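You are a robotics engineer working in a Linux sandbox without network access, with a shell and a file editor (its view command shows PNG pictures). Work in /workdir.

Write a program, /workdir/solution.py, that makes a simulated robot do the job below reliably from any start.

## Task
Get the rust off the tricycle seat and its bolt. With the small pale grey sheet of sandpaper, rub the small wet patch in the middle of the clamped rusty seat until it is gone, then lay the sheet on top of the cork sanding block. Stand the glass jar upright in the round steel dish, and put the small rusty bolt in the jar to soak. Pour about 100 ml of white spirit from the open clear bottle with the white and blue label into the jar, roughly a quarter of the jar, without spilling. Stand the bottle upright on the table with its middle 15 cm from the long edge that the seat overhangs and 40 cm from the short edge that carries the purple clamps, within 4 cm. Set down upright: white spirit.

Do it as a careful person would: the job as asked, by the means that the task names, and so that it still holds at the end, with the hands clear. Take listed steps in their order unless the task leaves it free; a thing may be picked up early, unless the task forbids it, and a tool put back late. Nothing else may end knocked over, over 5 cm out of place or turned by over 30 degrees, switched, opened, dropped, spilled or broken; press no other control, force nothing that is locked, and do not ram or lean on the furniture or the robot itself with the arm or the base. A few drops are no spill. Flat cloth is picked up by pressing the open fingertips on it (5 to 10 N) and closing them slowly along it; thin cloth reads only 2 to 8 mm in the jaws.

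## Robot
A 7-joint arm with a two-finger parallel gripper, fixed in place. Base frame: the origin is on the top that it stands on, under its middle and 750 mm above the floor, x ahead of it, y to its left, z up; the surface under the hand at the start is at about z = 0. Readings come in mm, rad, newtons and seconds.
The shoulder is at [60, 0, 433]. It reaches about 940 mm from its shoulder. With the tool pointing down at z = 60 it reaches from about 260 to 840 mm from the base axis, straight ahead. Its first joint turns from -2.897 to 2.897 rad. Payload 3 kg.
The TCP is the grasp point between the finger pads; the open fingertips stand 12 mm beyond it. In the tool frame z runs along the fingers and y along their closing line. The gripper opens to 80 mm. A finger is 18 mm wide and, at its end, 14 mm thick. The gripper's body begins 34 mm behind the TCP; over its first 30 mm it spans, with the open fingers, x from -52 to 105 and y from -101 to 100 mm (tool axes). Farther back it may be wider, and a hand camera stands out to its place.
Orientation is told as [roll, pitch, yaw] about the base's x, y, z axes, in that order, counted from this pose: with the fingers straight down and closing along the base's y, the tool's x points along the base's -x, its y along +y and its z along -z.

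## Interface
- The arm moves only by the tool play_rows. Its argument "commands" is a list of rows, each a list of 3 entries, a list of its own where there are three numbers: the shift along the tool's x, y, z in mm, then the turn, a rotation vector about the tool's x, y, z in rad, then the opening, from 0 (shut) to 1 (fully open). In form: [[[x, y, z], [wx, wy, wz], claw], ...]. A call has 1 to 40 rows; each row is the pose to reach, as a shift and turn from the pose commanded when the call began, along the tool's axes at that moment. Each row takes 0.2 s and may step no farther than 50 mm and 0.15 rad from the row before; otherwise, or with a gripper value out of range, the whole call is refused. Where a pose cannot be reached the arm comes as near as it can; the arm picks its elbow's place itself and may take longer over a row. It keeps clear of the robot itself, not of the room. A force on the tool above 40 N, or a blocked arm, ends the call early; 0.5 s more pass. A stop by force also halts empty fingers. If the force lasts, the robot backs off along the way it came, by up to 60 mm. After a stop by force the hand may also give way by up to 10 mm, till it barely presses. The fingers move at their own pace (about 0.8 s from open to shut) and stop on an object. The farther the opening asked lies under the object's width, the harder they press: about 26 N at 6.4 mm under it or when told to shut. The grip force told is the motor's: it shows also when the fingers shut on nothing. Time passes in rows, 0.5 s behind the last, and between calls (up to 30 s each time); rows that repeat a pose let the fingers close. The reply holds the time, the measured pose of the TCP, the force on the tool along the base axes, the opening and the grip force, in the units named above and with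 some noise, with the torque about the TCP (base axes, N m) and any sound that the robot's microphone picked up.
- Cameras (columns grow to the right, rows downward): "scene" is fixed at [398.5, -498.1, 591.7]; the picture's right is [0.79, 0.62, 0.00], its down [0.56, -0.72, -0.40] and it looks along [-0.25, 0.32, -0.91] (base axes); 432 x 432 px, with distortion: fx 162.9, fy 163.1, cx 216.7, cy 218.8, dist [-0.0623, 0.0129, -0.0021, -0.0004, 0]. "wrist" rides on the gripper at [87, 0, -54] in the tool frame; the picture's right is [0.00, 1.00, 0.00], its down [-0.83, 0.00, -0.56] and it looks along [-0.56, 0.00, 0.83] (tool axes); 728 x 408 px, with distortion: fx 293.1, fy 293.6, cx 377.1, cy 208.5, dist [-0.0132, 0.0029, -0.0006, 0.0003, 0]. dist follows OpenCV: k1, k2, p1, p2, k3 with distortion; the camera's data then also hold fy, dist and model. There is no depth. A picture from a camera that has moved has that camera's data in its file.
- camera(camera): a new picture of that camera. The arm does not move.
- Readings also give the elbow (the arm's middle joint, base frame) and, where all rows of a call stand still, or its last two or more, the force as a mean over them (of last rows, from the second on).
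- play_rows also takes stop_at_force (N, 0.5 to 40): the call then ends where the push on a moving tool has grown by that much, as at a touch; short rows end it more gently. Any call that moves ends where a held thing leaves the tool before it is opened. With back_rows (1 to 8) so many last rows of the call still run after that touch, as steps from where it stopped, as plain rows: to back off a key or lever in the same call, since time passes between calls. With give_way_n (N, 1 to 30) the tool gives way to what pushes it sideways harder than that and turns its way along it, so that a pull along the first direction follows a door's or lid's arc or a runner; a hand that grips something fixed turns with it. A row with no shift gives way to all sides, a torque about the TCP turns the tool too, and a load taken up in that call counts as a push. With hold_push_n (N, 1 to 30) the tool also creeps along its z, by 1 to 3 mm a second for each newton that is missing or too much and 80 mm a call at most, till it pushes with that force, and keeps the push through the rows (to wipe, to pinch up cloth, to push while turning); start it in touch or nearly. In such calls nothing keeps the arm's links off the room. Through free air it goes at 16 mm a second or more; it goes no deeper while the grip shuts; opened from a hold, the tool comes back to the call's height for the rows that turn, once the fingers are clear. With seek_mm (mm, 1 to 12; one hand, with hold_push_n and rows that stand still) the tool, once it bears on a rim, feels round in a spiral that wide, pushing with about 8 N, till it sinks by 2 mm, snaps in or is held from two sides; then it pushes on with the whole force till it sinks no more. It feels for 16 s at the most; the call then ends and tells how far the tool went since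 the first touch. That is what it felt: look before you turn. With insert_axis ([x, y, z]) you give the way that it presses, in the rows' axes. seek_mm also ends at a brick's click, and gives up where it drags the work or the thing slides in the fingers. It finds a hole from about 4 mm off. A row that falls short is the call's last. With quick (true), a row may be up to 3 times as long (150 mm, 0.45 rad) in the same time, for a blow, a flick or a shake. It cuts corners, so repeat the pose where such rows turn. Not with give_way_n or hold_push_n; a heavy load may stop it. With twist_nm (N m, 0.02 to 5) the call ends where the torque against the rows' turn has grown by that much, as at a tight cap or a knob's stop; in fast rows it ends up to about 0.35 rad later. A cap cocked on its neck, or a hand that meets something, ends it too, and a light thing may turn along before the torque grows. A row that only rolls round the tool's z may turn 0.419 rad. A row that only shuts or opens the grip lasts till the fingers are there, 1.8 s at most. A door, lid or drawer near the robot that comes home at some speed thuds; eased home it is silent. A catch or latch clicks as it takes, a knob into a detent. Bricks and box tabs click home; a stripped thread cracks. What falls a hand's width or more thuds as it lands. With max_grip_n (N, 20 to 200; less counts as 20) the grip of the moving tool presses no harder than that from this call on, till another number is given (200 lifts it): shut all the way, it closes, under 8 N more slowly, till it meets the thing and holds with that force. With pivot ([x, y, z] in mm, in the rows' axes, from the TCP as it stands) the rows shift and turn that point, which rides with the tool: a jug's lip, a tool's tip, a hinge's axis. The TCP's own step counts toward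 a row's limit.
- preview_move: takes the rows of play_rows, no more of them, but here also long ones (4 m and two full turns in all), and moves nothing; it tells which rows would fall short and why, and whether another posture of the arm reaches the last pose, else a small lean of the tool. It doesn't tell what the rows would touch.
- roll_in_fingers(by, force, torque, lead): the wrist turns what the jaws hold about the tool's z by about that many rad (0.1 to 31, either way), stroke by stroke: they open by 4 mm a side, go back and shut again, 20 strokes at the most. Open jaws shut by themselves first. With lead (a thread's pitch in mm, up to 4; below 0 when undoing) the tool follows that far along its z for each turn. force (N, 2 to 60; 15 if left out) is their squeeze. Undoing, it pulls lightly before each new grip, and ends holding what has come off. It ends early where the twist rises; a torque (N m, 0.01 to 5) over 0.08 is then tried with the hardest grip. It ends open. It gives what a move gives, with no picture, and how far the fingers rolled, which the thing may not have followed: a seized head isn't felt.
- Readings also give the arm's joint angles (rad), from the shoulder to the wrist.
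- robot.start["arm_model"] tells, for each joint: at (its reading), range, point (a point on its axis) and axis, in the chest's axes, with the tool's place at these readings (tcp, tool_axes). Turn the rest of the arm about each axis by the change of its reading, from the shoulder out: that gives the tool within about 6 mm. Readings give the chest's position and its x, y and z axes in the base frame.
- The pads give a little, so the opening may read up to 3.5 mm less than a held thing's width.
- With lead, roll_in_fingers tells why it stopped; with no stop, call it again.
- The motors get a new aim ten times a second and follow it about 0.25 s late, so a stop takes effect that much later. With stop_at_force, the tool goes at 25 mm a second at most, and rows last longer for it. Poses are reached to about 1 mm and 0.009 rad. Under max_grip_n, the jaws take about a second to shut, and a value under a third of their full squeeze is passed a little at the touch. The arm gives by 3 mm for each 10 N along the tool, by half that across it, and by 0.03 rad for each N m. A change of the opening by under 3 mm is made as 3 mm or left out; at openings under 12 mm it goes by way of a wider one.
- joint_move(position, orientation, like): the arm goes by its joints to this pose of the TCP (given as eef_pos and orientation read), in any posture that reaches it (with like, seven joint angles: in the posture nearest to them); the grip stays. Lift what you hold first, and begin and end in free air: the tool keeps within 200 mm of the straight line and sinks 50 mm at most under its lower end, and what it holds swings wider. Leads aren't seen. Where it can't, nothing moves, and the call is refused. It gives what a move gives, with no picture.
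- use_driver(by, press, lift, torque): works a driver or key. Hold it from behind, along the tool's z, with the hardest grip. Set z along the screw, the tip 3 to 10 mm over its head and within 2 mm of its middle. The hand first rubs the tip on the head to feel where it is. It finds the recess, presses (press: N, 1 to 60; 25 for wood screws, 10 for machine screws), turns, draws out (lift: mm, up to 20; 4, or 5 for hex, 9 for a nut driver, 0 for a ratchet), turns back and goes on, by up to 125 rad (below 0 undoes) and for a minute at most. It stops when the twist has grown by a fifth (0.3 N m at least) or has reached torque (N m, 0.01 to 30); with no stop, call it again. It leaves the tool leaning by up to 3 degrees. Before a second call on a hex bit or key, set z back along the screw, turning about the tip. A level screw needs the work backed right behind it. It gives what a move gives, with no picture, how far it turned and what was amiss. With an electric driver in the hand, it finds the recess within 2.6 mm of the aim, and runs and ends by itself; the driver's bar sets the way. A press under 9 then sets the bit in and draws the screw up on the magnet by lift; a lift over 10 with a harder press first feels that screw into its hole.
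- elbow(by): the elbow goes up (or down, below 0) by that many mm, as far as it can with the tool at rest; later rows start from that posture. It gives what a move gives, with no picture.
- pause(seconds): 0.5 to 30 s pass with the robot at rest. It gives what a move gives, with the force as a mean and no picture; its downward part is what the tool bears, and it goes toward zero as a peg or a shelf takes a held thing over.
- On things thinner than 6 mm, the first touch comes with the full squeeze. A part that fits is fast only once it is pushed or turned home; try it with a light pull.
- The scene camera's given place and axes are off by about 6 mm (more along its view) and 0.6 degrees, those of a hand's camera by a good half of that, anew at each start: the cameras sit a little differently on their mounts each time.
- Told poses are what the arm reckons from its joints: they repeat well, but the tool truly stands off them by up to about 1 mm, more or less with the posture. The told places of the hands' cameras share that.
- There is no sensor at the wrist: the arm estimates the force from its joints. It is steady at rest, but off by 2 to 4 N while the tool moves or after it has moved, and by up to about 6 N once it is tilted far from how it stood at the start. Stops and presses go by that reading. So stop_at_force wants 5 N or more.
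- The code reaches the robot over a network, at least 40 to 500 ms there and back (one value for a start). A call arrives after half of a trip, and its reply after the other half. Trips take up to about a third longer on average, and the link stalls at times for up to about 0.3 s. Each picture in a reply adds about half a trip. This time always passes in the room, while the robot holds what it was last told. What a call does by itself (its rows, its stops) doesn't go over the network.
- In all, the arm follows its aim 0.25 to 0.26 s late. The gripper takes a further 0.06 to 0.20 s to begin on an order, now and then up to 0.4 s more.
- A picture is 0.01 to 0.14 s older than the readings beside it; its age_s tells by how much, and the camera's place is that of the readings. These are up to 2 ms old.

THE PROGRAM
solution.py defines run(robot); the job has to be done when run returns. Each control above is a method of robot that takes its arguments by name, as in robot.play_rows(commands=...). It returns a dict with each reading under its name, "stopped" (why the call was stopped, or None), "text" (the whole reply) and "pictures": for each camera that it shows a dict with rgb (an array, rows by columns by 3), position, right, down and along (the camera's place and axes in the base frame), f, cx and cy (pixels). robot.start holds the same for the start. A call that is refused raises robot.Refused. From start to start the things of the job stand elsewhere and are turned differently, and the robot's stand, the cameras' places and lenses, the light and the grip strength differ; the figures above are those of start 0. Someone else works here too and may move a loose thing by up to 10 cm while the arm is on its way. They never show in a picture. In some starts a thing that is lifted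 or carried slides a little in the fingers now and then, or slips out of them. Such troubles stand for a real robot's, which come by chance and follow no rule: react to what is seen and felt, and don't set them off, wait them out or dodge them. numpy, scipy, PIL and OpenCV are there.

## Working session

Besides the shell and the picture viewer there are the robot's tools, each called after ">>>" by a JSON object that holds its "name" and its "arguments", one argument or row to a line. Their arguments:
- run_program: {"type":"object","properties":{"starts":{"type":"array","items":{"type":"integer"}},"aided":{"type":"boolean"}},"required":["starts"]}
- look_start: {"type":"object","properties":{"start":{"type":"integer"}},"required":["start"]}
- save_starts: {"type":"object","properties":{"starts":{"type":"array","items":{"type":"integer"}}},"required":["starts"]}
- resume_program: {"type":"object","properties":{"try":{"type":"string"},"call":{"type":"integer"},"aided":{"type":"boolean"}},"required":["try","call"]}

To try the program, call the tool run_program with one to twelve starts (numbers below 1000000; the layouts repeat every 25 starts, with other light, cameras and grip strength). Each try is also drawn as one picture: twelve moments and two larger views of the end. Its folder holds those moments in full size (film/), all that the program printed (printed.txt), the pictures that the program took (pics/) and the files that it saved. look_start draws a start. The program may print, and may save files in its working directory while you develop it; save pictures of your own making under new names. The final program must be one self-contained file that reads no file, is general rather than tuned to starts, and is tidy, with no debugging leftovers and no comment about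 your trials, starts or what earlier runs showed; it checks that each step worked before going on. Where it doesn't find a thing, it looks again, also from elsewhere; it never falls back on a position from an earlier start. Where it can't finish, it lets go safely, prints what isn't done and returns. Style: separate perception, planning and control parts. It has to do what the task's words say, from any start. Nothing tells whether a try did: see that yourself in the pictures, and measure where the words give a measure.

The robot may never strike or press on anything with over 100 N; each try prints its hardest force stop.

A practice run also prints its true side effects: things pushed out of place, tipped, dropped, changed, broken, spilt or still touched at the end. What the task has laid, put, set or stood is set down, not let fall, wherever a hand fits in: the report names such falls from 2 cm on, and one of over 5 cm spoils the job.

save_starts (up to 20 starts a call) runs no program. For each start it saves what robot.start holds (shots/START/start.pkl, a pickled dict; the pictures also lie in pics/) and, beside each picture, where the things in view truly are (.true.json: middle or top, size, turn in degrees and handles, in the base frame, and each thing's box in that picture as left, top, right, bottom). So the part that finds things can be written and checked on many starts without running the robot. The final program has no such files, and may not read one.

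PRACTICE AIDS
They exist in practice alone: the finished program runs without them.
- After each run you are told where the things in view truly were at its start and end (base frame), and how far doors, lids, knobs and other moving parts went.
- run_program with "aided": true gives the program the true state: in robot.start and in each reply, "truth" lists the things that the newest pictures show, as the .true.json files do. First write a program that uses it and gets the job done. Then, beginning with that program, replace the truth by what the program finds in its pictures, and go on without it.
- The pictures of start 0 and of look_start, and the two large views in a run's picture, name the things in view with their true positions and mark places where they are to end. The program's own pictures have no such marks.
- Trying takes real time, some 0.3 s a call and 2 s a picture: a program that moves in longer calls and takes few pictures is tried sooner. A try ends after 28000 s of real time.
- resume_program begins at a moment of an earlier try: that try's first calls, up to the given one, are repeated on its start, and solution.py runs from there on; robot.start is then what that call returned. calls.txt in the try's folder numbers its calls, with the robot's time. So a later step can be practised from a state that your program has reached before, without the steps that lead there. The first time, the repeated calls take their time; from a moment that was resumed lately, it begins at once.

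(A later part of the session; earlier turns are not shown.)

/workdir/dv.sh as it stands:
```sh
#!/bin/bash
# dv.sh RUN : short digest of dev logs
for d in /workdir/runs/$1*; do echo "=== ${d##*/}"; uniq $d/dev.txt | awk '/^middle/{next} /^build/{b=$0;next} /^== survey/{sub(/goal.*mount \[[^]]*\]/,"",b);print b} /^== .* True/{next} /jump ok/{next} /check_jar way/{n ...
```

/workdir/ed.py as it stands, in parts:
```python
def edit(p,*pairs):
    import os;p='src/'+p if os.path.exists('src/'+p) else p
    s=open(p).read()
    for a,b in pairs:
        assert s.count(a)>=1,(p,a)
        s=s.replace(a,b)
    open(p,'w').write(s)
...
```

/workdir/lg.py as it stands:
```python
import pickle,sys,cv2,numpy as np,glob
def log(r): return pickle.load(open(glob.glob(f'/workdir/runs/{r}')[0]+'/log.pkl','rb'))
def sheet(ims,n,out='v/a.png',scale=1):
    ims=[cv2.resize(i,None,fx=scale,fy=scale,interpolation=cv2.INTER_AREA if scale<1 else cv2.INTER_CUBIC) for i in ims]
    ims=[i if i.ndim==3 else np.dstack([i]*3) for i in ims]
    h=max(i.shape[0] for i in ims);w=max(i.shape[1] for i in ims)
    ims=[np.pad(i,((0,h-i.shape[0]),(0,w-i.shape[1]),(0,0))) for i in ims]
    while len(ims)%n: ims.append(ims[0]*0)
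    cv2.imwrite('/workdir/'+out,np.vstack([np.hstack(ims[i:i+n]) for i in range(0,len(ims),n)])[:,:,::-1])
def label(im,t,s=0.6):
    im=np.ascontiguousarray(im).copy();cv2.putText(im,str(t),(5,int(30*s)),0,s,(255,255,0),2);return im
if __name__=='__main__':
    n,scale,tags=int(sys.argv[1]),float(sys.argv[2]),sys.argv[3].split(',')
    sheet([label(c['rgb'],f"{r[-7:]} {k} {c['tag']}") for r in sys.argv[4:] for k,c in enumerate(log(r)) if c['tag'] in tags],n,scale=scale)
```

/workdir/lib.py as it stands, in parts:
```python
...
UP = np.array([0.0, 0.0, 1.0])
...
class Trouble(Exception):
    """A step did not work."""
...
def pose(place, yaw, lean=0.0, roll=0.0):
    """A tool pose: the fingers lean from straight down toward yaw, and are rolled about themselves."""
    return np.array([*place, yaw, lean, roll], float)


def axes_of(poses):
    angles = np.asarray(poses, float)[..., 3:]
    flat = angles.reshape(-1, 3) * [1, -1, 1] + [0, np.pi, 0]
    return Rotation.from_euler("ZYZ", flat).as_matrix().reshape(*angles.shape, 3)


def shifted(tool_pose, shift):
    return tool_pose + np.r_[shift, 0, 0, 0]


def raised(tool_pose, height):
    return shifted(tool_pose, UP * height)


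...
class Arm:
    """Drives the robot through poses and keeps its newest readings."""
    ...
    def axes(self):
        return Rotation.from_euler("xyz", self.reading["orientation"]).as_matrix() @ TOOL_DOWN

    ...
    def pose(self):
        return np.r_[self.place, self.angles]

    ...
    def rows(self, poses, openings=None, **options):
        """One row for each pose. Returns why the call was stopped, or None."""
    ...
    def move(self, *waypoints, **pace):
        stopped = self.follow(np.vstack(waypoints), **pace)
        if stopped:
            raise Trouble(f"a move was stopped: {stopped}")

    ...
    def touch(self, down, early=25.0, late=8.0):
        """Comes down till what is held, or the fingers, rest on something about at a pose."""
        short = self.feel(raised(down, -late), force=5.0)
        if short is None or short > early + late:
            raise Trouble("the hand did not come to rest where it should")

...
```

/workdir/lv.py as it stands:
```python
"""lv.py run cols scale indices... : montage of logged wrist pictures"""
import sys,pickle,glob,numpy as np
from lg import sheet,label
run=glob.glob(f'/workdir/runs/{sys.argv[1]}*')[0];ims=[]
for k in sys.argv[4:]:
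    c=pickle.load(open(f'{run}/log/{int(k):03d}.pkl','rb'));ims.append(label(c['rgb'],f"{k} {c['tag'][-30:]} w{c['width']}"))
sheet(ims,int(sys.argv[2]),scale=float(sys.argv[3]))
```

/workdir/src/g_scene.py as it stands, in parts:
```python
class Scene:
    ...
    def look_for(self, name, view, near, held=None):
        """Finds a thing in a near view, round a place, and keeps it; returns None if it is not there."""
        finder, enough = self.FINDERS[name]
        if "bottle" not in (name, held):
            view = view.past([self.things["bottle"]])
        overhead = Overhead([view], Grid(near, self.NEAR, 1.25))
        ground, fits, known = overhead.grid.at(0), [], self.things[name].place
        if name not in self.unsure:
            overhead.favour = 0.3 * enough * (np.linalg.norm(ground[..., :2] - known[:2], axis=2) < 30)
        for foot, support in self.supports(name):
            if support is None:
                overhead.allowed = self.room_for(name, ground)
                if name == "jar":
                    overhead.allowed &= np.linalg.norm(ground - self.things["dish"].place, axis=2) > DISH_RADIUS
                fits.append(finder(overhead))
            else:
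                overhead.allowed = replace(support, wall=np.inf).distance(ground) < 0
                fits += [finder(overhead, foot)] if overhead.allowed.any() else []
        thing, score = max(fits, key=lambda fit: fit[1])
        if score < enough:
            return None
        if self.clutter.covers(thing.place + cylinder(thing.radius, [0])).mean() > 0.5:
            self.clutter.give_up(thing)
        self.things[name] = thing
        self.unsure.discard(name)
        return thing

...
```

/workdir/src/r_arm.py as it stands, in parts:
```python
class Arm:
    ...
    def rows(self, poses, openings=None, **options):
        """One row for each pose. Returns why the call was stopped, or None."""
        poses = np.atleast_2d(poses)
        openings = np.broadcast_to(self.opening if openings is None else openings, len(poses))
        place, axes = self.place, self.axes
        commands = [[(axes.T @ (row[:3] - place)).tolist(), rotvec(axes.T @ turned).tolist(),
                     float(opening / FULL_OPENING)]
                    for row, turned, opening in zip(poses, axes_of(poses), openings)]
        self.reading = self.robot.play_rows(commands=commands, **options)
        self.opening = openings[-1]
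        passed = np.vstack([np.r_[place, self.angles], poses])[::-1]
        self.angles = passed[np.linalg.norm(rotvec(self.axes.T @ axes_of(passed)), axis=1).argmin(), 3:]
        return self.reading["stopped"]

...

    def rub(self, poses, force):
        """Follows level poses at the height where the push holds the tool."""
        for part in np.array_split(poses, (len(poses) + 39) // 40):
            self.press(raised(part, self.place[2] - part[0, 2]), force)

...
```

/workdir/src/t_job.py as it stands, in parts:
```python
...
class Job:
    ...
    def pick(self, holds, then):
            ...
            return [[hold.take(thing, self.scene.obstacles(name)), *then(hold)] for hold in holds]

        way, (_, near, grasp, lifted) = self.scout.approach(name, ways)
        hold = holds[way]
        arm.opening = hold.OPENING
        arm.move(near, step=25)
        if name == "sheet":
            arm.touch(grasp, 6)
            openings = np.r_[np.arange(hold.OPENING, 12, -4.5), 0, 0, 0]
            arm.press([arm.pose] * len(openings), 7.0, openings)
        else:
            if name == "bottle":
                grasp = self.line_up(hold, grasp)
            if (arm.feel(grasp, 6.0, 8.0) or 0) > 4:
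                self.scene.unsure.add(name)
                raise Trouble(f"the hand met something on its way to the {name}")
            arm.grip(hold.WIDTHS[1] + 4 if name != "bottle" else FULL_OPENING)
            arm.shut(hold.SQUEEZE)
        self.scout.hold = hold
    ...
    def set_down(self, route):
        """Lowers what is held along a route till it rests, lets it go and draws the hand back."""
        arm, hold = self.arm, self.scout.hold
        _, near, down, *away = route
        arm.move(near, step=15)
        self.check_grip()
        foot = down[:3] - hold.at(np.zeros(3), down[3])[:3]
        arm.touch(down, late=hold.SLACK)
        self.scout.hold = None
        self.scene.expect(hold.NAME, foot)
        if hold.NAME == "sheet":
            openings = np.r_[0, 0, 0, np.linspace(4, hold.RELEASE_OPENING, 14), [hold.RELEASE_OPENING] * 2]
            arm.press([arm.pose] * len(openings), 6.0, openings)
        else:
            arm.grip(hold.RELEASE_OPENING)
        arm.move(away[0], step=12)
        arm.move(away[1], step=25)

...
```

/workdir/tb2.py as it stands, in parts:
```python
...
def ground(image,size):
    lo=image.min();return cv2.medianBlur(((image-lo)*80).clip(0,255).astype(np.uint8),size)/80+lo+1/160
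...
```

```bash
cd /workdir && cat > solution.py <<'E'
import sys;sys.path.insert(0,"/workdir")
from lib import *
def run(robot):
    arm=Arm(robot);ax=arm.axes;arm.angles=np.array([0.246,-0.353,0]);arm.opening=50
    for y in (0.246,0.246+np.pi,0.246-np.pi):
      for l in (0.353,-0.353):
        if np.abs(axes_of(pose([0,0,0],y,l))-ax).max()<0.05: arm.angles=np.array([y,l,0])
    print(arm.angles);p0=arm.pose
    def show(tag):
        r=arm.reading;print(tag,r['clock'],r['eef_pos'],r['force'],r.get('mean force'),r['moment'],(r['stopped'] or '')[:18])
    def press(f,n=20):
        arm.rows([arm.pose]*n,hold_push_n=f,insert_axis=(arm.axes.T@-UP).tolist());show(f'press {f}')
    press(3);press(5);press(7)
    for d in ([0,0,0],[3,0,0],[-3,0,0],[0,4,0],[0,-4,0],[-8,0,0]):
        arm.move(raised(arm.pose,6),step=5);arm.move(shifted(p0,np.array(d)+[0,0,6]),step=5)
        arm.touch(shifted(p0,np.array(d)-[0,0,1.6]),6);show(f'touch {d}')
        if not any(d):
            for dz in (1,1,1):
                arm.rows([raised(arm.pose,-dz-0.3)]*12);show('plain')
        press(7)
E
```

```text
(no output)
```

>>> {"name": "resume_program", "arguments": {
  "try": "046_start162",
  "call": 64
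}}

```text
start 162: the program ran to its end; ended at 289 s after 30 calls; force stops 3, the hardest at 40 N; side effects: sandpaper is still touched; picture: runs/049_start162/film.png
truly, at the start (base frame, mm): sandpaper middle [380.0, 70.0, 1.0], its own corners [[352.0, 107.0, 0.0], [371.0, 25.0, 0.0], [408.0, 33.0, 0.0], [389.0, 115.0, 0.0]], 100% lying open; sanding block middle [470.0, 56.0, 15.0], turned 13.0 degrees; glass jar middle [107.0, 275.0, 50.0], turned -153.0 degrees; steel parts dish middle [168.0, -203.0, 21.0], turned -82.0 degrees; white spirit bottle middle [498.0, -163.0, 122.0], turned -175.0 degrees; work table top [380.0, -370.0, 0.0], turned -90.0 degrees; lamp head middle [515.0, -291.0, 218.0], turned to 0.0 degrees (shut -30.0, open 30.0); lamp button middle [516.0, -274.0, 145.0], slid to -0.0 (shut 0.0, open 4.0); work lamp middle [515.0, -298.0, 142.0], turned 88.0 degrees; cordless drill middle [330.0, -318.0, 146.0], turned -90.0 degrees; tricycle seat middle [594.0, 250.0, 8.0], turned -90.0 degrees
truly, at the end (base frame, mm): sandpaper middle [385.0, 70.0, 1.0], its own corners [[357.0, 107.0, 0.0], [376.0, 25.0, 0.0], [413.0, 33.0, 0.0], [394.0, 115.0, 0.0]], 100% lying open; sanding block middle [470.0, 56.0, 15.0], turned 13.0 degrees; glass jar middle [107.0, 275.0, 50.0], turned -153.0 degrees; steel parts dish middle [168.0, -203.0, 21.0], turned -82.0 degrees; white spirit bottle middle [498.0, -163.0, 122.0], turned -175.0 degrees; side bar clamp middle [467.0, 345.0, -112.0], turned -77.0 degrees; tricycle seat middle [594.0, 250.0, 8.0], turned -90.0 degrees; side clamp release lever middle [458.0, 383.0, -40.0], turned to -0.0 degrees (shut 0.0, open 12.0); side clamp jaw middle [459.0, 377.0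, -72.0], slid to 45.6 (shut 0.0, open 195.0); side clamp trigger middle [447.0, 430.0, -93.0], turned to -0.0 degrees (shut 0.0, open 17.0); corner bar clamp middle [630.0, 351.0, -112.0], turned -88.0 degrees; work lamp middle [515.0, -298.0, 142.0], turned 88.0 degrees; corner clamp release lever middle [629.0, 389.0, -40.0], turned to -0.0 degrees (shut 0.0, open 12.0); corner clamp jaw middle [629.0, 384.0, -72.0], slid to 45.6 (shut 0.0, open 195.0); lamp head middle [515.0, -291.0, 218.0], turned to 0.0 degrees (shut -30.0, open 30.0)
truly, parts that move: lamp head turns from -30 (shut) to 30 (open) degrees: 0 at the start, 0 to 0 on the way, 0 at the end; lamp button slides from 0 (shut) to 4 (open) mm: -0 at the start, -0 to -0 on the way, -0 at the end; side clamp release lever turns from 0 (shut) to 12 (open) degrees: -0 at the start, -0 to -0 on the way, -0 at the end; side clamp jaw slides from 0 (shut) to 195 (open) mm: 45.6 at the start, 45.6 to 45.6 on the way, 45.6 at the end; side clamp trigger turns from 0 (shut) to 17 (open) degrees: -0 at the start, -0 to -0 on the way, -0 at the end; corner clamp release lever turns from 0 (shut) to 12 (open) degrees: -0 at the start, -0 to -0 on the way, -0 at the end; corner clamp jaw slides from 0 (shut) to 195 (open) mm: 45.6 at the start, 45.6 to 45.6 on the way, 45.6 at the end
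[ 0.246 -0.353  0.   ]
press 3 212.0 [377.0, 69.4, 15.8] [0.1, -0.6, 3.2] [0.16, -0.8, 3.3] [0.05, 0.02, -0.06] 
press 5 217.0 [377.4, 69.0, 16.1] [1.4, -0.1, -0.2] [0.51, -0.28, 5.13] [-0.11, 0.07, 0.03] 
press 7 222.0 [376.8, 69.1, 15.5] [-1.3, 0.4, 30.1] [0.75, -0.08, 6.94] [0.17, 0.22, -0.15] 
touch [0, 0, 0] 226.9 [376.4, 68.7, 16.1] [0.5, -1.4, -0.9] None [0.18, 0.11, -0.07] stopped in row 5: 
plain 230.3 [376.5, 68.3, 15.6] [-3.0, 0.2, 37.2] [0.48, -0.08, 6.4] [0.11, 0.0, -0.13] 
plain 231.7 [377.1, 69.0, 16.5] [2.3, -0.5, 0.5] [-4.97, -0.48, 43.86] [0.13, 0.17, -0.1] stopped in row 3: 
plain 236.1 [377.6, 69.0, 15.9] [1.4, -0.4, 1.4] [0.69, 0.08, 7.22] [0.05, 0.05, 0.03] stopped in row 12:
press 7 237.8 [379.3, 69.9, 17.2] [0.8, -0.6, 0.2] [0.07, -0.17, 11.56] [0.06, 0.08, -0.1] stopped in row 4: 
touch [3, 0, 0] 243.5 [378.8, 68.7, 15.7] [1.3, -0.8, 0.3] None [0.12, 0.24, -0.13] stopped in row 5: 
press 7 248.4 [379.8, 69.0, 15.7] [1.4, 0.7, -0.1] [0.57, -0.18, 7.19] [-0.03, 0.19, 0.1] 
touch [-3, 0, 0] 253.5 [373.5, 68.5, 16.0] [2.6, 0.4, 7.9] None [0.36, 0.12, -0.09] stopped in row 5: 
press 7 258.5 [373.5, 69.0, 16.3] [1.6, -1.1, 0.8] [0.61, -0.22, 7.53] [0.09, 0.09, -0.08] 
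touch [0, 4, 0] 263.6 [376.2, 72.7, 16.1] [1.7, -1.4, -0.5] None [0.02, 0.15, -0.07] stopped in row 5: 
press 7 268.6 [376.4, 73.2, 15.6] [-0.6, -0.2, 23.1] [0.78, 0.05, 7.37] [0.21, 0.18, -0.02] 
touch [0, -4, 0] 273.7 [376.3, 64.4, 15.8] [1.5, -1.3, -0.5] None [0.13, 0.16, -0.13] stopped in row 5: 
press 7 278.7 [377.2, 64.5, 15.7] [0.2, -0.3, 4.2] [0.52, 0.03, 7.42] [-0.13, -0.05, -0.12] 
touch [-8, 0, 0] 283.8 [368.5, 68.8, 15.9] [1.0, -0.5, 1.0] None [0.16, 0.18, 0.04] stopped in row 5: 
press 7 288.8 [368.6, 68.6, 16.2] [1.5, -0.2, 0.2] [0.95, -0.02, 7.21] [0.06, 0.15, -0.1]
```

```bash
cd /workdir && export OMP_NUM_THREADS=1 OPENBLAS_NUM_THREADS=1
./dv.sh 046_start133 170 | grep -v gauge | head -70
```

```text
=== 046_start133
build True 69s [0.5, 0.79, 0.57, 1.1, 0.82, 0.9] ['0.8', '1.5', '2.6', '2.6', '5.0', '2.1'] 
#26 patch [-617.8 240. ] 1100 0.42
 plan approach way10 mark -0.35 lean -20 11s
 pick raised Trouble('the sheet is not in the fingers') in rub_patch/take_sheet
 pick raised Trouble('the sheet is not in the fingers') in rub_patch/take_sheet
 plan approach way5 mark -0.48 lean 0 5s
 pick raised Trouble('the sheet is not in the fingers') in rub_patch/take_sheet
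 choose raised NoWay('there is no clear way for the arm') in rub_patch/take_sheet/pick/approach/go
 pick raised NoWay('there is no clear way for the arm') in rub_patch/take_sheet
 plan approach way23 mark -1.82 lean -50 9s
held sheet w 1.9 grip 43.1 t 380.2
#35 rest 0.50 [-614.8 241.7]
#36 rest 0.45 [-617.9 245. ]
#38 look sheet [-471.2 144.9 30. ] [0.51, 1.02, 0.29] err 8.1
held jar w 5.4 grip 42.9 t 571.5
held bolt w 4.6 grip 43.1 t 605.0
 plan approach way8 mark -1.03 lean -55 3s
#44 look jar [-296.8 -153.7 14. ] [0.29, 0.41] err 24.3
held bottle w 71.0 grip 22.7 t 654.6
```

```bash
cd /workdir && export OMP_NUM_THREADS=1 OPENBLAS_NUM_THREADS=1 && grep -n "look sheet\|plan\|touch" runs/046_start133/dev.txt | head -40 | cut -c1-120; python lv.py 046_start133 2 0.8 27 28 29 30 31 32 33 34
```

```text
7:  plan approach way10  mark -0.35 lean -20 11s
8:#27 look sheet [-438.8   -0.1    0. ] [1.04, 0.41, 0.0] err 1.3
9:  touch 1.4 w 36.0
11:#28 look sheet [-434.9    3.6    0. ] [0.76, 0.36, 0.12] err 2.1
12:  plan approach way5  mark 0.03 lean 0 4s
13:#29 look sheet [-436.2    4.8    0. ] [1.01, 0.5, -0.39] err 2.0
14:  touch 1.7 w 36.5
16:#30 look sheet [-431.     6.2    0. ] [0.74, 0.36, 0.13] err 0.9
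17:  plan approach way5  mark -0.48 lean 0 5s
18:#31 look sheet [-429.8    7.4    0. ] [0.91, 0.49, -0.35] err 1.3
19:  touch 1.4 w 36.3
21:#32 look sheet [-425.9    8.8    0. ] [0.66, 0.36, 0.13] err 2.1
24:#33 look sheet [-427.2    7.5    0. ] [0.78, 0.34, 0.0] err 1.7
25:  plan approach way23  mark -1.82 lean -50 9s
26:#34 look sheet [-425.9    8.8    0. ] [1.02, 0.39, -0.08] err 2.1
27:  touch 1.5 w 36.0
29:  touch 1.4 w 1.9
31:  touch 1.0 w 1.9
36:  touch 2.0 w 1.9
37:#38 look sheet [-471.2  144.9   30. ] [0.51, 1.02, 0.29] err 8.1
39:  plan make_room way1 J mark 0.89 lean -15 1s
40:  plan approach way6  mark 0.72 lean -40 29s
44:  touch 1.0 w 5.4
49:  plan approach way8  mark -1.03 lean -55 3s
53:  plan approach way0 J mark 1.20 lean 90 11s
57:  plan check_jar way0  mark -0.28 lean 90 0s
59:  touch 0.3 w 71.0
60:  plan look_from way1  mark 0.74 lean 14 1s
62:  plan look_from way2  mark 0.44 lean 28 1s
64:  plan approach way0  mark 1.29 lean 90 11s
67:  plan check_jar way0  mark -0.27 lean 90 0s
78:  touch 0.1 w 69.9
```

View /workdir/v/a.png

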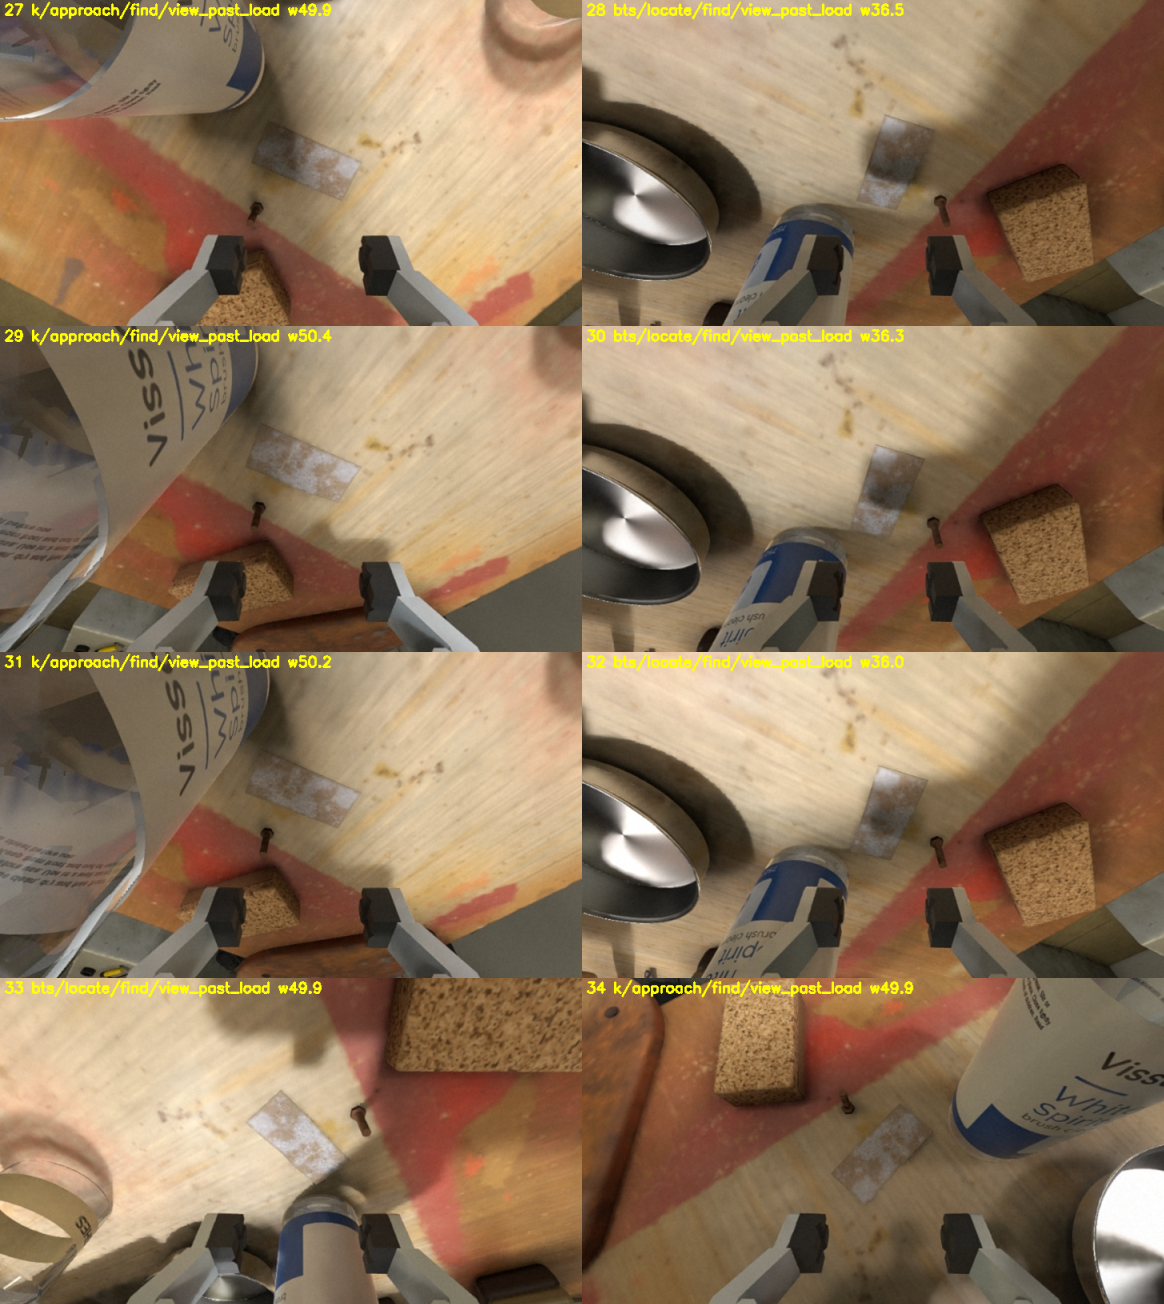

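```bash
cd /workdir && sed -n '58,100p' runs/046_start133/calls.txt | tr '\n' ';'; grep -c . runs/046_start133/calls.txt; ls runs/046_start133/pics | grep png | tr '\n' ' '
```

```text
58 156.7 s play_rows;59 156.8 s camera;60 168.2 s play_rows;61 170.8 s play_rows;62 178.4 s play_rows;63 180.5 s play_rows;64 182.2 s play_rows;65 183.8 s play_rows;66 190.7 s play_rows;67 190.8 s camera;68 201.0 s play_rows;69 210.8 s play_rows;70 210.8 s camera;71 220.9 s play_rows;72 223.7 s play_rows;73 231.0 s play_rows;74 232.7 s play_rows;75 234.5 s play_rows;76 236.0 s play_rows;77 242.5 s play_rows;78 242.6 s camera;79 252.7 s play_rows;80 264.3 s play_rows;81 264.4 s camera;82 274.2 s play_rows;83 277.0 s play_rows;84 284.9 s play_rows;85 286.9 s play_rows;86 288.1 s play_rows;87 289.9 s play_rows;88 291.4 s play_rows;89 297.8 s play_rows;90 297.9 s camera;91 308.1 s play_rows;92 313.4 s elbow;93 315.1 s play_rows;94 316.6 s play_rows;95 324.0 s play_rows;96 329.9 s play_rows;97 330.0 s camera;98 340.3 s play_rows;99 356.8 s play_rows;100 356.8 s camera;272
000_scene.png 000_wrist.png 003_wrist.png 005_wrist.png 007_wrist.png 010_wrist.png 012_wrist.png 014_wrist.png 017_wrist.png 019_wrist.png 022_wrist.png 024_wrist.png 027_wrist.png 029_wrist.png 032_wrist.png 034_wrist.png 037_wrist.png 039_wrist.png 041_wrist.png 044_wrist.png 046_wrist.png 048_wrist.png 053_wrist.png 055_wrist.png 057_wrist.png 060_wrist.png 062_wrist.png 064_wrist.png 067_wrist.png 071_wrist.png 082_wrist.png 086_wrist.png 096_wrist.png 100_wrist.png 111_wrist.png 120_wrist.png 124_wrist.png 142_wrist.png 156_wrist.png 160_wrist.png 166_wrist.png 171_wrist.png 178_wrist.png 184_wrist.png 188_wrist.png 195_wrist.png 202_wrist.png 208_wrist.png 210_wrist.png 220_wrist.png 232_wrist.png 234_wrist.png 238_wrist.png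 240_wrist.png 250_wrist.png 254_wrist.png 257_wrist.png 261_wrist.png 264_wrist.png 270_wrist.png 273_wrist.png 276_wrist.png 283_wrist.png 286_wrist.png 289_wrist.png 295_wrist.png 298_wrist.png 301_wrist.png 310_wrist.png 312_wrist.png 
```

```bash
cd /workdir && cat > solution.py <<'E'
import sys;sys.path.insert(0,"/workdir")
from lib import *
def run(robot):
    arm=Arm(robot);arm.opening=36;p0=arm.pose;print(robot.start['text'])
    def show(tag):
        r=arm.reading;print(tag,r['clock'],r['eef_pos'],r['force'],r.get('mean force'),r['moment'],r['gripper_width'],(r['stopped'] or '')[:18])
    def press(f,ops):
        arm.rows([arm.pose]*len(ops),ops,hold_push_n=f,insert_axis=(arm.axes.T@-UP).tolist());show(f'press {f} {ops[-1]}')
    def look():
        r=robot.camera(camera='wrist');t=[t for t in r['truth'] if t['name']=='sandpaper'];print('   ',t and {k:v for k,v in t[0].items() if k in('centre','corners','open','lying_open')})
    look()
    press(7,[36]*6);press(7,[31.5,27]);look();press(7,[22.5,18]);look();press(7,[13.5,13.5]);look()
E
```

```text
(no output)
```

>>> {"name": "resume_program", "arguments": {
  "try": "046_start133",
  "call": 72,
  "aided": true
}}

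```text
start 133: the program ran to its end; ended at 229 s after 8 calls; force stops 0; side effects: sandpaper is still touched; picture: runs/050_start133/film.png
truly, at the start (base frame, mm): sandpaper middle [380.0, 270.0, 1.0], its own corners [[352.0, 307.0, 0.0], [371.0, 225.0, 0.0], [408.0, 233.0, 0.0], [389.0, 315.0, 0.0]], 100% lying open; sanding block middle [529.0, 287.0, 15.0], turned -30.0 degrees; glass jar middle [163.0, 320.0, 50.0], turned 25.0 degrees; steel parts dish middle [211.0, 146.0, 21.0], turned -99.0 degrees; rusty bolt middle [438.0, 260.0, 15.0], turned 88.0 degrees; white spirit bottle middle [358.0, 168.0, 122.0], turned -115.0 degrees; work table top [380.0, -170.0, 0.0], turned -90.0 degrees; cordless drill gear slider middle [330.0, -108.0, 238.0], slid to 0.0 (shut 0.0, open 14.0); lamp head middle [515.0, -91.0, 218.0], turned to 0.0 degrees (shut -30.0, open 30.0); lamp button middle [516.0, -74.0, 145.0], slid to -0.0 (shut 0.0, open 4.0); cordless drill middle [330.0, -118.0, 146.0], turned -90.0 degrees; work lamp middle [515.0, -98.0, 142.0], turned 88.0 degrees; grey primer can cap middle [588.0, -205.0, 186.0], turned -80.0 degrees; cordless drill wire brush middle [330.0, -263.0, 202.0], turned to 0.0 degrees (shut 0.0, open 360.0); battery pack middle [330.0, -90.0, 28.0], turned -90.0 degrees; battery pack middle [515.0, -98.0, 28.0], turned 88.0 degrees
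truly, at the end (base frame, mm): sandpaper middle [385.0, 267.0, 2.0], its own corners [[363.0, 296.0, 0.0], [369.0, 234.0, 0.0], [407.0, 238.0, 0.0], [401.0, 301.0, 0.0]], 87% lying open; sanding block middle [529.0, 287.0, 15.0], turned -30.0 degrees; glass jar middle [163.0, 320.0, 50.0], turned 25.0 degrees; steel parts dish middle [211.0, 146.0, 21.0], turned -99.0 degrees; rusty bolt middle [438.0, 260.0, 15.0], turned 88.0 degrees; white spirit bottle middle [358.0, 168.0, 122.0], turned -115.0 degrees; tricycle seat middle [594.0, 450.0, 8.0], turned -90.0 degrees; side bar clamp middle [467.0, 545.0, -112.0], turned -77.0 degrees; side clamp release lever middle [458.0, 583.0, -40.0], turned to -0.0 degrees (shut 0.0, open 12.0); side clamp jaw middle [459.0, 577.0, -72.0], slid to 45.6 (shut 0.0, open 195.0); corner bar clamp middle [630.0, 551.0, -112.0], turned -88.0 degrees; side clamp trigger middle [447.0, 630.0, -93.0], turned to -0.0 degrees (shut 0.0, open 17.0); battery pack middle [515.0, -98.0, 28.0], turned 88.0 degrees; work lamp middle [515.0, -98.0, 142.0], turned 88.0 degrees; corner clamp release lever middle [629.0, 589.0, -40.0], turned to -0.0 degrees (shut 0.0, open 12.0); corner clamp jaw middle [629.0, 584.0, -72.0], slid to 45.6 (shut 0.0, open 195.0)
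truly, parts that move: cordless drill gear slider slides from 0 (shut) to 14 (open) mm: 0 at the start, 0 to 0 on the way, 0 at the end; lamp head turns from -30 (shut) to 30 (open) degrees: 0 at the start, 0 to 0 on the way, 0 at the end; lamp button slides from 0 (shut) to 4 (open) mm: -0 at the start, -0 to -0 on the way, -0 at the end; cordless drill wire brush turns from 0 (shut) to 360 (open) degrees: 0 at the start, 0 to 0 on the way, 0 at the end; side clamp release lever turns from 0 (shut) to 12 (open) degrees: -0 at the start, -0 to -0 on the way, -0 at the end; corner clamp release lever turns from 0 (shut) to 12 (open) degrees: -0 at the start, -0 to -0 on the way, -0 at the end; side clamp jaw slides from 0 (shut) to 195 (open) mm: 45.6 at the start, 45.6 to 45.6 on the way, 45.6 at the end; corner clamp jaw slides from 0 (shut) to 195 (open) mm: 45.6 at the start, 45.6 to 45.6 on the way, 45.6 at the end
clock: 223.7
eef_pos: [384.5, 266.4, 13.7]
orientation: [-0.003, -0.001, 0.647]
force: [-0.8, -0.2, 1.3]
moment: [0.12, -0.25, 0.06]
gripper_width: 36.5
grip_force: 0.0
joint angles: [0.977, 0.775, -0.089, 2.34, 1.154, 0.065, -0.885]
elbow: [221.9, 228.0, 601.1]
joints allow a turn about the tool's z of: [2.967, -4.712]
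chest position: [-0.1, 0.1, 432.7]
chest axes: [[1.0, 0.0, 0.0], [0.0, 1.0, 0.0], [0.0, 0.0, 1.0]]
stopped in row 11: the force on the tool changed by as much as was asked; the commanded pose now lies on the row's line, as far along as the tool got
    {'centre': [384.0, 267.0, 1.0], 'corners': [[411.0, 230.0, 0.0], [393.0, 312.0, 0.0], [356.0, 304.0, 0.0], [374.0, 222.0, 0.0]]}
press 7 36 225.5 [384.7, 266.6, 13.5] [-2.5, -0.9, 7.1] [-2.38, -0.89, 6.95] [0.13, -0.24, 0.07] 36.5 
press 7 27 226.6 [384.8, 266.9, 13.6] [-0.3, 0.0, 6.8] None [0.06, -0.28, 0.06] 25.9 
    {'centre': [384.0, 268.0, 1.0], 'corners': [[407.0, 233.0, 0.0], [399.0, 307.0, 0.0], [361.0, 302.0, 0.0], [370.0, 229.0, 0.0]]}
press 7 18 227.7 [384.6, 266.4, 13.6] [-2.1, -0.9, 6.2] None [0.17, -0.2, 0.04] 16.3 
    {'centre': [385.0, 267.0, 2.0], 'corners': [[404.0, 235.0, 0.0], [401.0, 303.0, 1.0], [363.0, 298.0, 0.0], [366.0, 235.0, 0.0]]}
press 7 13.5 228.7 [384.9, 266.6, 13.5] [-1.7, -1.1, 6.9] None [0.14, -0.21, 0.04] 12.2 
    {'centre': [385.0, 267.0, 2.0], 'corners': [[407.0, 237.0, 0.0], [401.0, 301.0, 0.0], [363.0, 296.0, 0.0], [369.0, 234.0, 0.0]]}
```

```bash
cd /workdir && export OMP_NUM_THREADS=1 OPENBLAS_NUM_THREADS=1
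cat ed.py; python - <<'E'
from ed import *
edit('src/r_arm.py',
('''        self.opening = openings[-1]
''','''        self.opening = self.width if self.reading["stopped"] and np.ptp(openings) else openings[-1]
'''),
('''    def rub(self, poses, force):''','''    def stroke(self, openings, force):
        """Slides the fingers along what they rest on, once the push has built up; more lightly if they chatter."""
        openings = np.r_[[openings[0]] * 6, openings]
        for share in (1.0, 0.7, 0.55):
            with suppress(Trouble):
                return self.press([self.pose] * len(openings), share * force, openings)
        raise Trouble("the fingers do not slide under a steady push")

    def rub(self, poses, force):'''))
edit('src/t_job.py',
('''            openings = np.r_[np.arange(hold.OPENING, 12, -4.5), 0, 0, 0]
            arm.press([arm.pose] * len(openings), 7.0, openings)
''','''            arm.stroke(np.r_[np.arange(hold.OPENING, 12, -4.5), 0, 0, 0], 7.0)
'''),
('''            openings = np.r_[0, 0, 0, np.linspace(4, hold.RELEASE_OPENING, 14), [hold.RELEASE_OPENING] * 2]
            arm.press([arm.pose] * len(openings), 6.0, openings)
''','''            arm.stroke(np.r_[0, np.linspace(4, hold.RELEASE_OPENING, 14), [hold.RELEASE_OPENING] * 2], 6.0)
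'''))
edit('src/g_scene.py',
('''            overhead.favour = 0.3 * enough * (np.linalg.norm(ground[..., :2] - known[:2], axis=2) < 30)
''','''            overhead.favour = 0.3 * enough * np.clip(2 - np.linalg.norm(overhead.grid.xy - known[:2], axis=2) / 9, 0, 1)
'''))
E
python build.py; cat src/c_view.py | sed -n 1,110p; cat tb2.py
```

```text
def edit(p,*pairs):
    import os;p='src/'+p if os.path.exists('src/'+p) else p
    s=open(p).read()
    for a,b in pairs:
        assert s.count(a)>=1,(p,a)
        s=s.replace(a,b)
    open(p,'w').write(s)
def between(p,a,b,new):
    p='src/'+p;s=open(p).read();i=s.index(a);j=s.index(b,i+1) if b else len(s)
    open(p,'w').write(s[:i]+new+s[j:])
class View:
    """A picture of the wrist camera, with the place and axes that the camera had."""

    def __init__(self, picture, hand_place, hand_axes, opening):
        self.rgb = np.asarray(picture["rgb"], np.float32)
        self.focal = np.array([picture["f"], picture.get("fy", picture["f"])])
        self.centre = np.array([picture["cx"], picture["cy"]])
        self.distortion = picture.get("dist", [0.0] * 5)
        self.told_place = np.array(picture["position"], float)
        self.told_axes = Rotation.from_matrix(np.array([picture[k] for k in ("right", "down", "along")]).T).as_matrix()
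        self.hand_place, self.hand_axes = hand_place, hand_axes
        self.correct(np.zeros(6))
        self.free = np.ones(self.rgb.shape[:2], np.float32)
        for side in (-1, 1):
            self.hide(self.at_hand([(x * half, side * (opening / 2 + y), z) for x in (-1, 1)
                                    for half, z, thick in ((13, TIP + 3, 19), (18, -30, 40)) for y in (-4, thick)]))

    def mounted(self, mount):
        """Place and axes of a camera that sits off its told mount by a shift and a turn."""
        return (self.told_place + self.told_axes @ mount[:3],
                self.told_axes @ Rotation.from_rotvec(mount[3:]).as_matrix())

    def correct(self, mount):
        self.place, self.axes = self.mounted(mount)

    def project(self, points):
        """Pixel columns and rows; far off the picture for points that the camera cannot see."""
        local = (points - self.place) @ self.axes
        x, y = np.moveaxis(local[..., :2] / np.maximum(local[..., 2:], 1e-3), -1, 0).clip(-3, 3)
        k1, k2, p1, p2, _ = self.distortion
        square = x * x + y * y
        gain = 1 + k1 * square + k2 * square ** 2
        bent = np.stack([x * gain + 2 * p1 * x * y + p2 * (square + 2 * x * x),
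                         y * gain + 2 * p2 * x * y + p1 * (square + 2 * y * y)], -1)
        return np.where(local[..., 2:] > 1, bent * self.focal + self.centre, -1000.0)

    def at_hand(self, points):
        """Points in tool axes, turned into the base frame."""
        return self.hand_place + np.asarray(points) @ self.hand_axes.T

    def placed(self, bottle):
        """A bottle's pose, turned from tool axes into the base frame."""
        return BottlePose(self.at_hand(bottle.middle), bottle.axis @ self.hand_axes.T)

    def hide(self, corners):
        """Leaves out the part of the picture that a body covers."""
        pixels = self.project(corners)
        pixels = pixels[pixels[:, 0] > -999]
        if len(pixels):
            cv2.fillConvexPoly(self.free, cv2.convexHull(pixels.astype(np.int32)), 0.0)

    def past(self, solids):
        """The same view without the parts that some round things cover."""
        view = copy.copy(self)
        view.free = self.free.copy()
        for solid in solids:
            view.hide(at_height(solid.place, 0) + cylinder(solid.radius + 3, (solid.place[2], min(solid.top, LABEL_TOP))))
        return view

    def sample(self, image, points):
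        """The image's values where the points appear."""
        pixels = self.project(points).astype(np.float32)
        rows = pixels.reshape(-1, pixels.shape[-2], 2)
        values = cv2.remap(image, rows[..., 0], rows[..., 1], cv2.INTER_LINEAR, borderMode=cv2.BORDER_REPLICATE)
        return values.reshape(points.shape[:-1] + image.shape[2:])

    def sees(self, points):
        """Whether the points are in the picture, and hidden neither by the fingers nor by the robot's plate."""
        pixels = self.project(points)
        inside = ((pixels > 1) & (pixels < np.array(self.rgb.shape[1::-1]) - 2)).all(-1)
        return inside & (self.sample(self.free, points) > 0.99) & ~behind_plate(self.place, points)

    def sharpness(self, points):
        """Pixels for each mm across the line of sight."""
        return self.focal[0] / np.maximum((points - self.place) @ self.axes[:, 2], 1)

    @cached_property
    def shade(self):
        """Logarithm of the brightness: contrasts in it do not depend on the light."""
        return np.log(self.rgb.mean(2) + 8)

    @cached_property
    def tint(self):
        """Red against green and blue against green, as logarithms."""
        logs = np.log(cv2.GaussianBlur(self.rgb, (0, 0), 0.8) + 8)
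        return logs[..., [0, 2]] - logs[..., 1:2]


def behind_plate(eye, points):
    low, high = (PLATE_CORNERS - eye)[:, None] / ((points - eye).reshape(-1, 3) + 1e-9)
    enter, leave = np.minimum(low, high).max(1), np.maximum(low, high).min(1)
    return ((enter < leave) & (enter > 0) & (enter < 1)).reshape(points.shape[:-1])


class Grid:
    """Square cells on a level plane round a middle; rows run along x and columns along y."""

    def __init__(self, middle, half, cell):
        count = int(np.ceil(half / cell))
        steps = np.arange(-count, count + 1) * cell
        self.cell, self.shape = cell, (len(steps), len(steps))
        self.corner = np.asarray(middle[:2], float) + steps[0]
        self.xy = np.asarray(middle[:2], float) + np.stack(np.meshgrid(steps, steps, indexing="ij"), -1)

    def at(self, z):
        return np.dstack([self.xy, np.full(self.shape, float(z))])

    def index(self, points):
        """Rows and columns of the cells that hold the points, or of the nearest at the border."""
        cells = np.rint((points[..., :2] - self.corner) / self.cell).astype(int).clip(0, self.shape[0] - 1)
"""tb2.py: bolt likeness variants: true score vs best false, survey (multi view) and near (single view)"""
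from bolts import *
import lib,sys
from multiprocessing import Pool
def ground(image,size):
    lo=image.min();return cv2.medianBlur(((image-lo)*80).clip(0,255).astype(np.uint8),size)/80+lo+1/160
def variant(kind):
    def like(view, middles, axes):
        cell, middle = 0.7, middles.mean((0, 1))
        across = np.linalg.svd((middle - view.place)[None])[2][1:]
        plane, stencil = Grid(np.zeros(2), 40, cell), Grid(np.zeros(2), 24, cell).xy
        dark, red = (measure(view, middle + plane.xy @ across, cell) for measure in (brightness, redness))
        if kind==0: image = np.minimum((np.median(dark) - dark).clip(0) + 2 * np.abs(red - np.median(red)), 0.9)
        if kind==1: image = np.minimum((ground(dark,41) - dark).clip(0) + 2 * np.abs(red - ground(red*2,41)/2), 0.9)
        if kind==2: image = np.minimum((ground(dark,41) - dark).clip(0) + 1 * np.abs(red - ground(red*2,41)/2), 0.9)
        if kind==3:
            K=cv2.getStructuringElement(cv2.MORPH_ELLIPSE,(25,25));image=np.minimum(cv2.morphologyEx(blur(dark,1),cv2.MORPH_BLACKHAT,K)+2*np.maximum(cv2.morphologyEx(red,cv2.MORPH_BLACKHAT,K),cv2.morphologyEx(red,cv2.MORPH_TOPHAT,K)),1.0)
        cells = np.moveaxis(((middles - middle) @ across.T - plane.corner) / cell, -1, 0)
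        scores = []
        for axis in axes @ across.T:
            spheres = [(-12.5, 5.4)] + [(offset, 3.0) for offset in np.linspace(-10, 13, 12)]
            outside = np.min([np.linalg.norm(stencil - offset * axis, axis=2) - radius for offset, radius in spheres], 0)
            template = blur(outside < 0, max(0.8 / view.sharpness(middle) / cell, 0.7))
            scores.append(ndimage.map_coordinates(correlation(image, template, outside < 6), cells, order=1))
        return np.array(scores)
    return like
FF=lib.fit_bolt;L0=lib.bolt_likeness
def judge(o,c,kinds):
    out=[]
    for k in kinds:
        lib.bolt_likeness=variant(k) if k>=0 else L0;fits=[]
        def g(*a): r=FF(*a);fits.append(r);return r
        lib.fit_bolt=g;find_bolt(o)
        out.append('%.2f/%.2f'%tuple(max([x[1] for x in fits if x[0] and t(apart(x[0].place,c))]+[0]) for t in (lambda d:d<6,lambda d:d>20)))
    return ' '.join(out)
def one(run):
    sc=Scene();vars(sc).update(pickle.load(open(run+'/before_rub_patch.pkl','rb'))['scene']);views=[];near=[];c=None
    for f in sorted(glob.glob(run+'/log/*.pkl')):
        p=pickle.load(open(f,'rb'));t=[t for t in p['truth'] or [] if t['name']=='rusty bolt'];v=load(f);v.correct(sc.mount)
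        if t and c is None: c=at_height(t[0]['centre'],0)
        if p['tag'].startswith('survey'): views.append(v)
        elif t and apart(t[0]['centre'],c)<2 and np.linalg.norm(v.place-c)<260 and v.sees(c+cylinder(15,[0])).all(): near.append(v)
    pairs=[(a,b) for a,b in zip(views,views[1:]) if np.linalg.norm(a.place-b.place)<70];del sc.things['bolt']
    s=run[5:]+' '+judge(sc.overhead_for('bolt',views,[Relief(*p) for p in pairs]),c,KINDS)
    for v in near[-1:]:
        o=Overhead([v.past([sc.things['bottle']])],Grid(c+[20,10,0],170,1.25));o.allowed=sc.room_for('bolt',o.grid.at(0));s+=' | '+judge(o,c,KINDS)
    return s
KINDS=[int(k) for k in sys.argv[1].split(',')]
if __name__=='__main__':
    with Pool(2,maxtasksperchild=1) as p:
        for o in p.imap(one,[r for a in sys.argv[2:] for r in sorted(glob.glob(f'runs/{a}'))]): print(o,flush=True)
```

```bash
cd /workdir && printf 'import sys;sys.path.insert(0,"/workdir")\nfrom devrun import run\n' > solution.py
```

```text
(no output)
```

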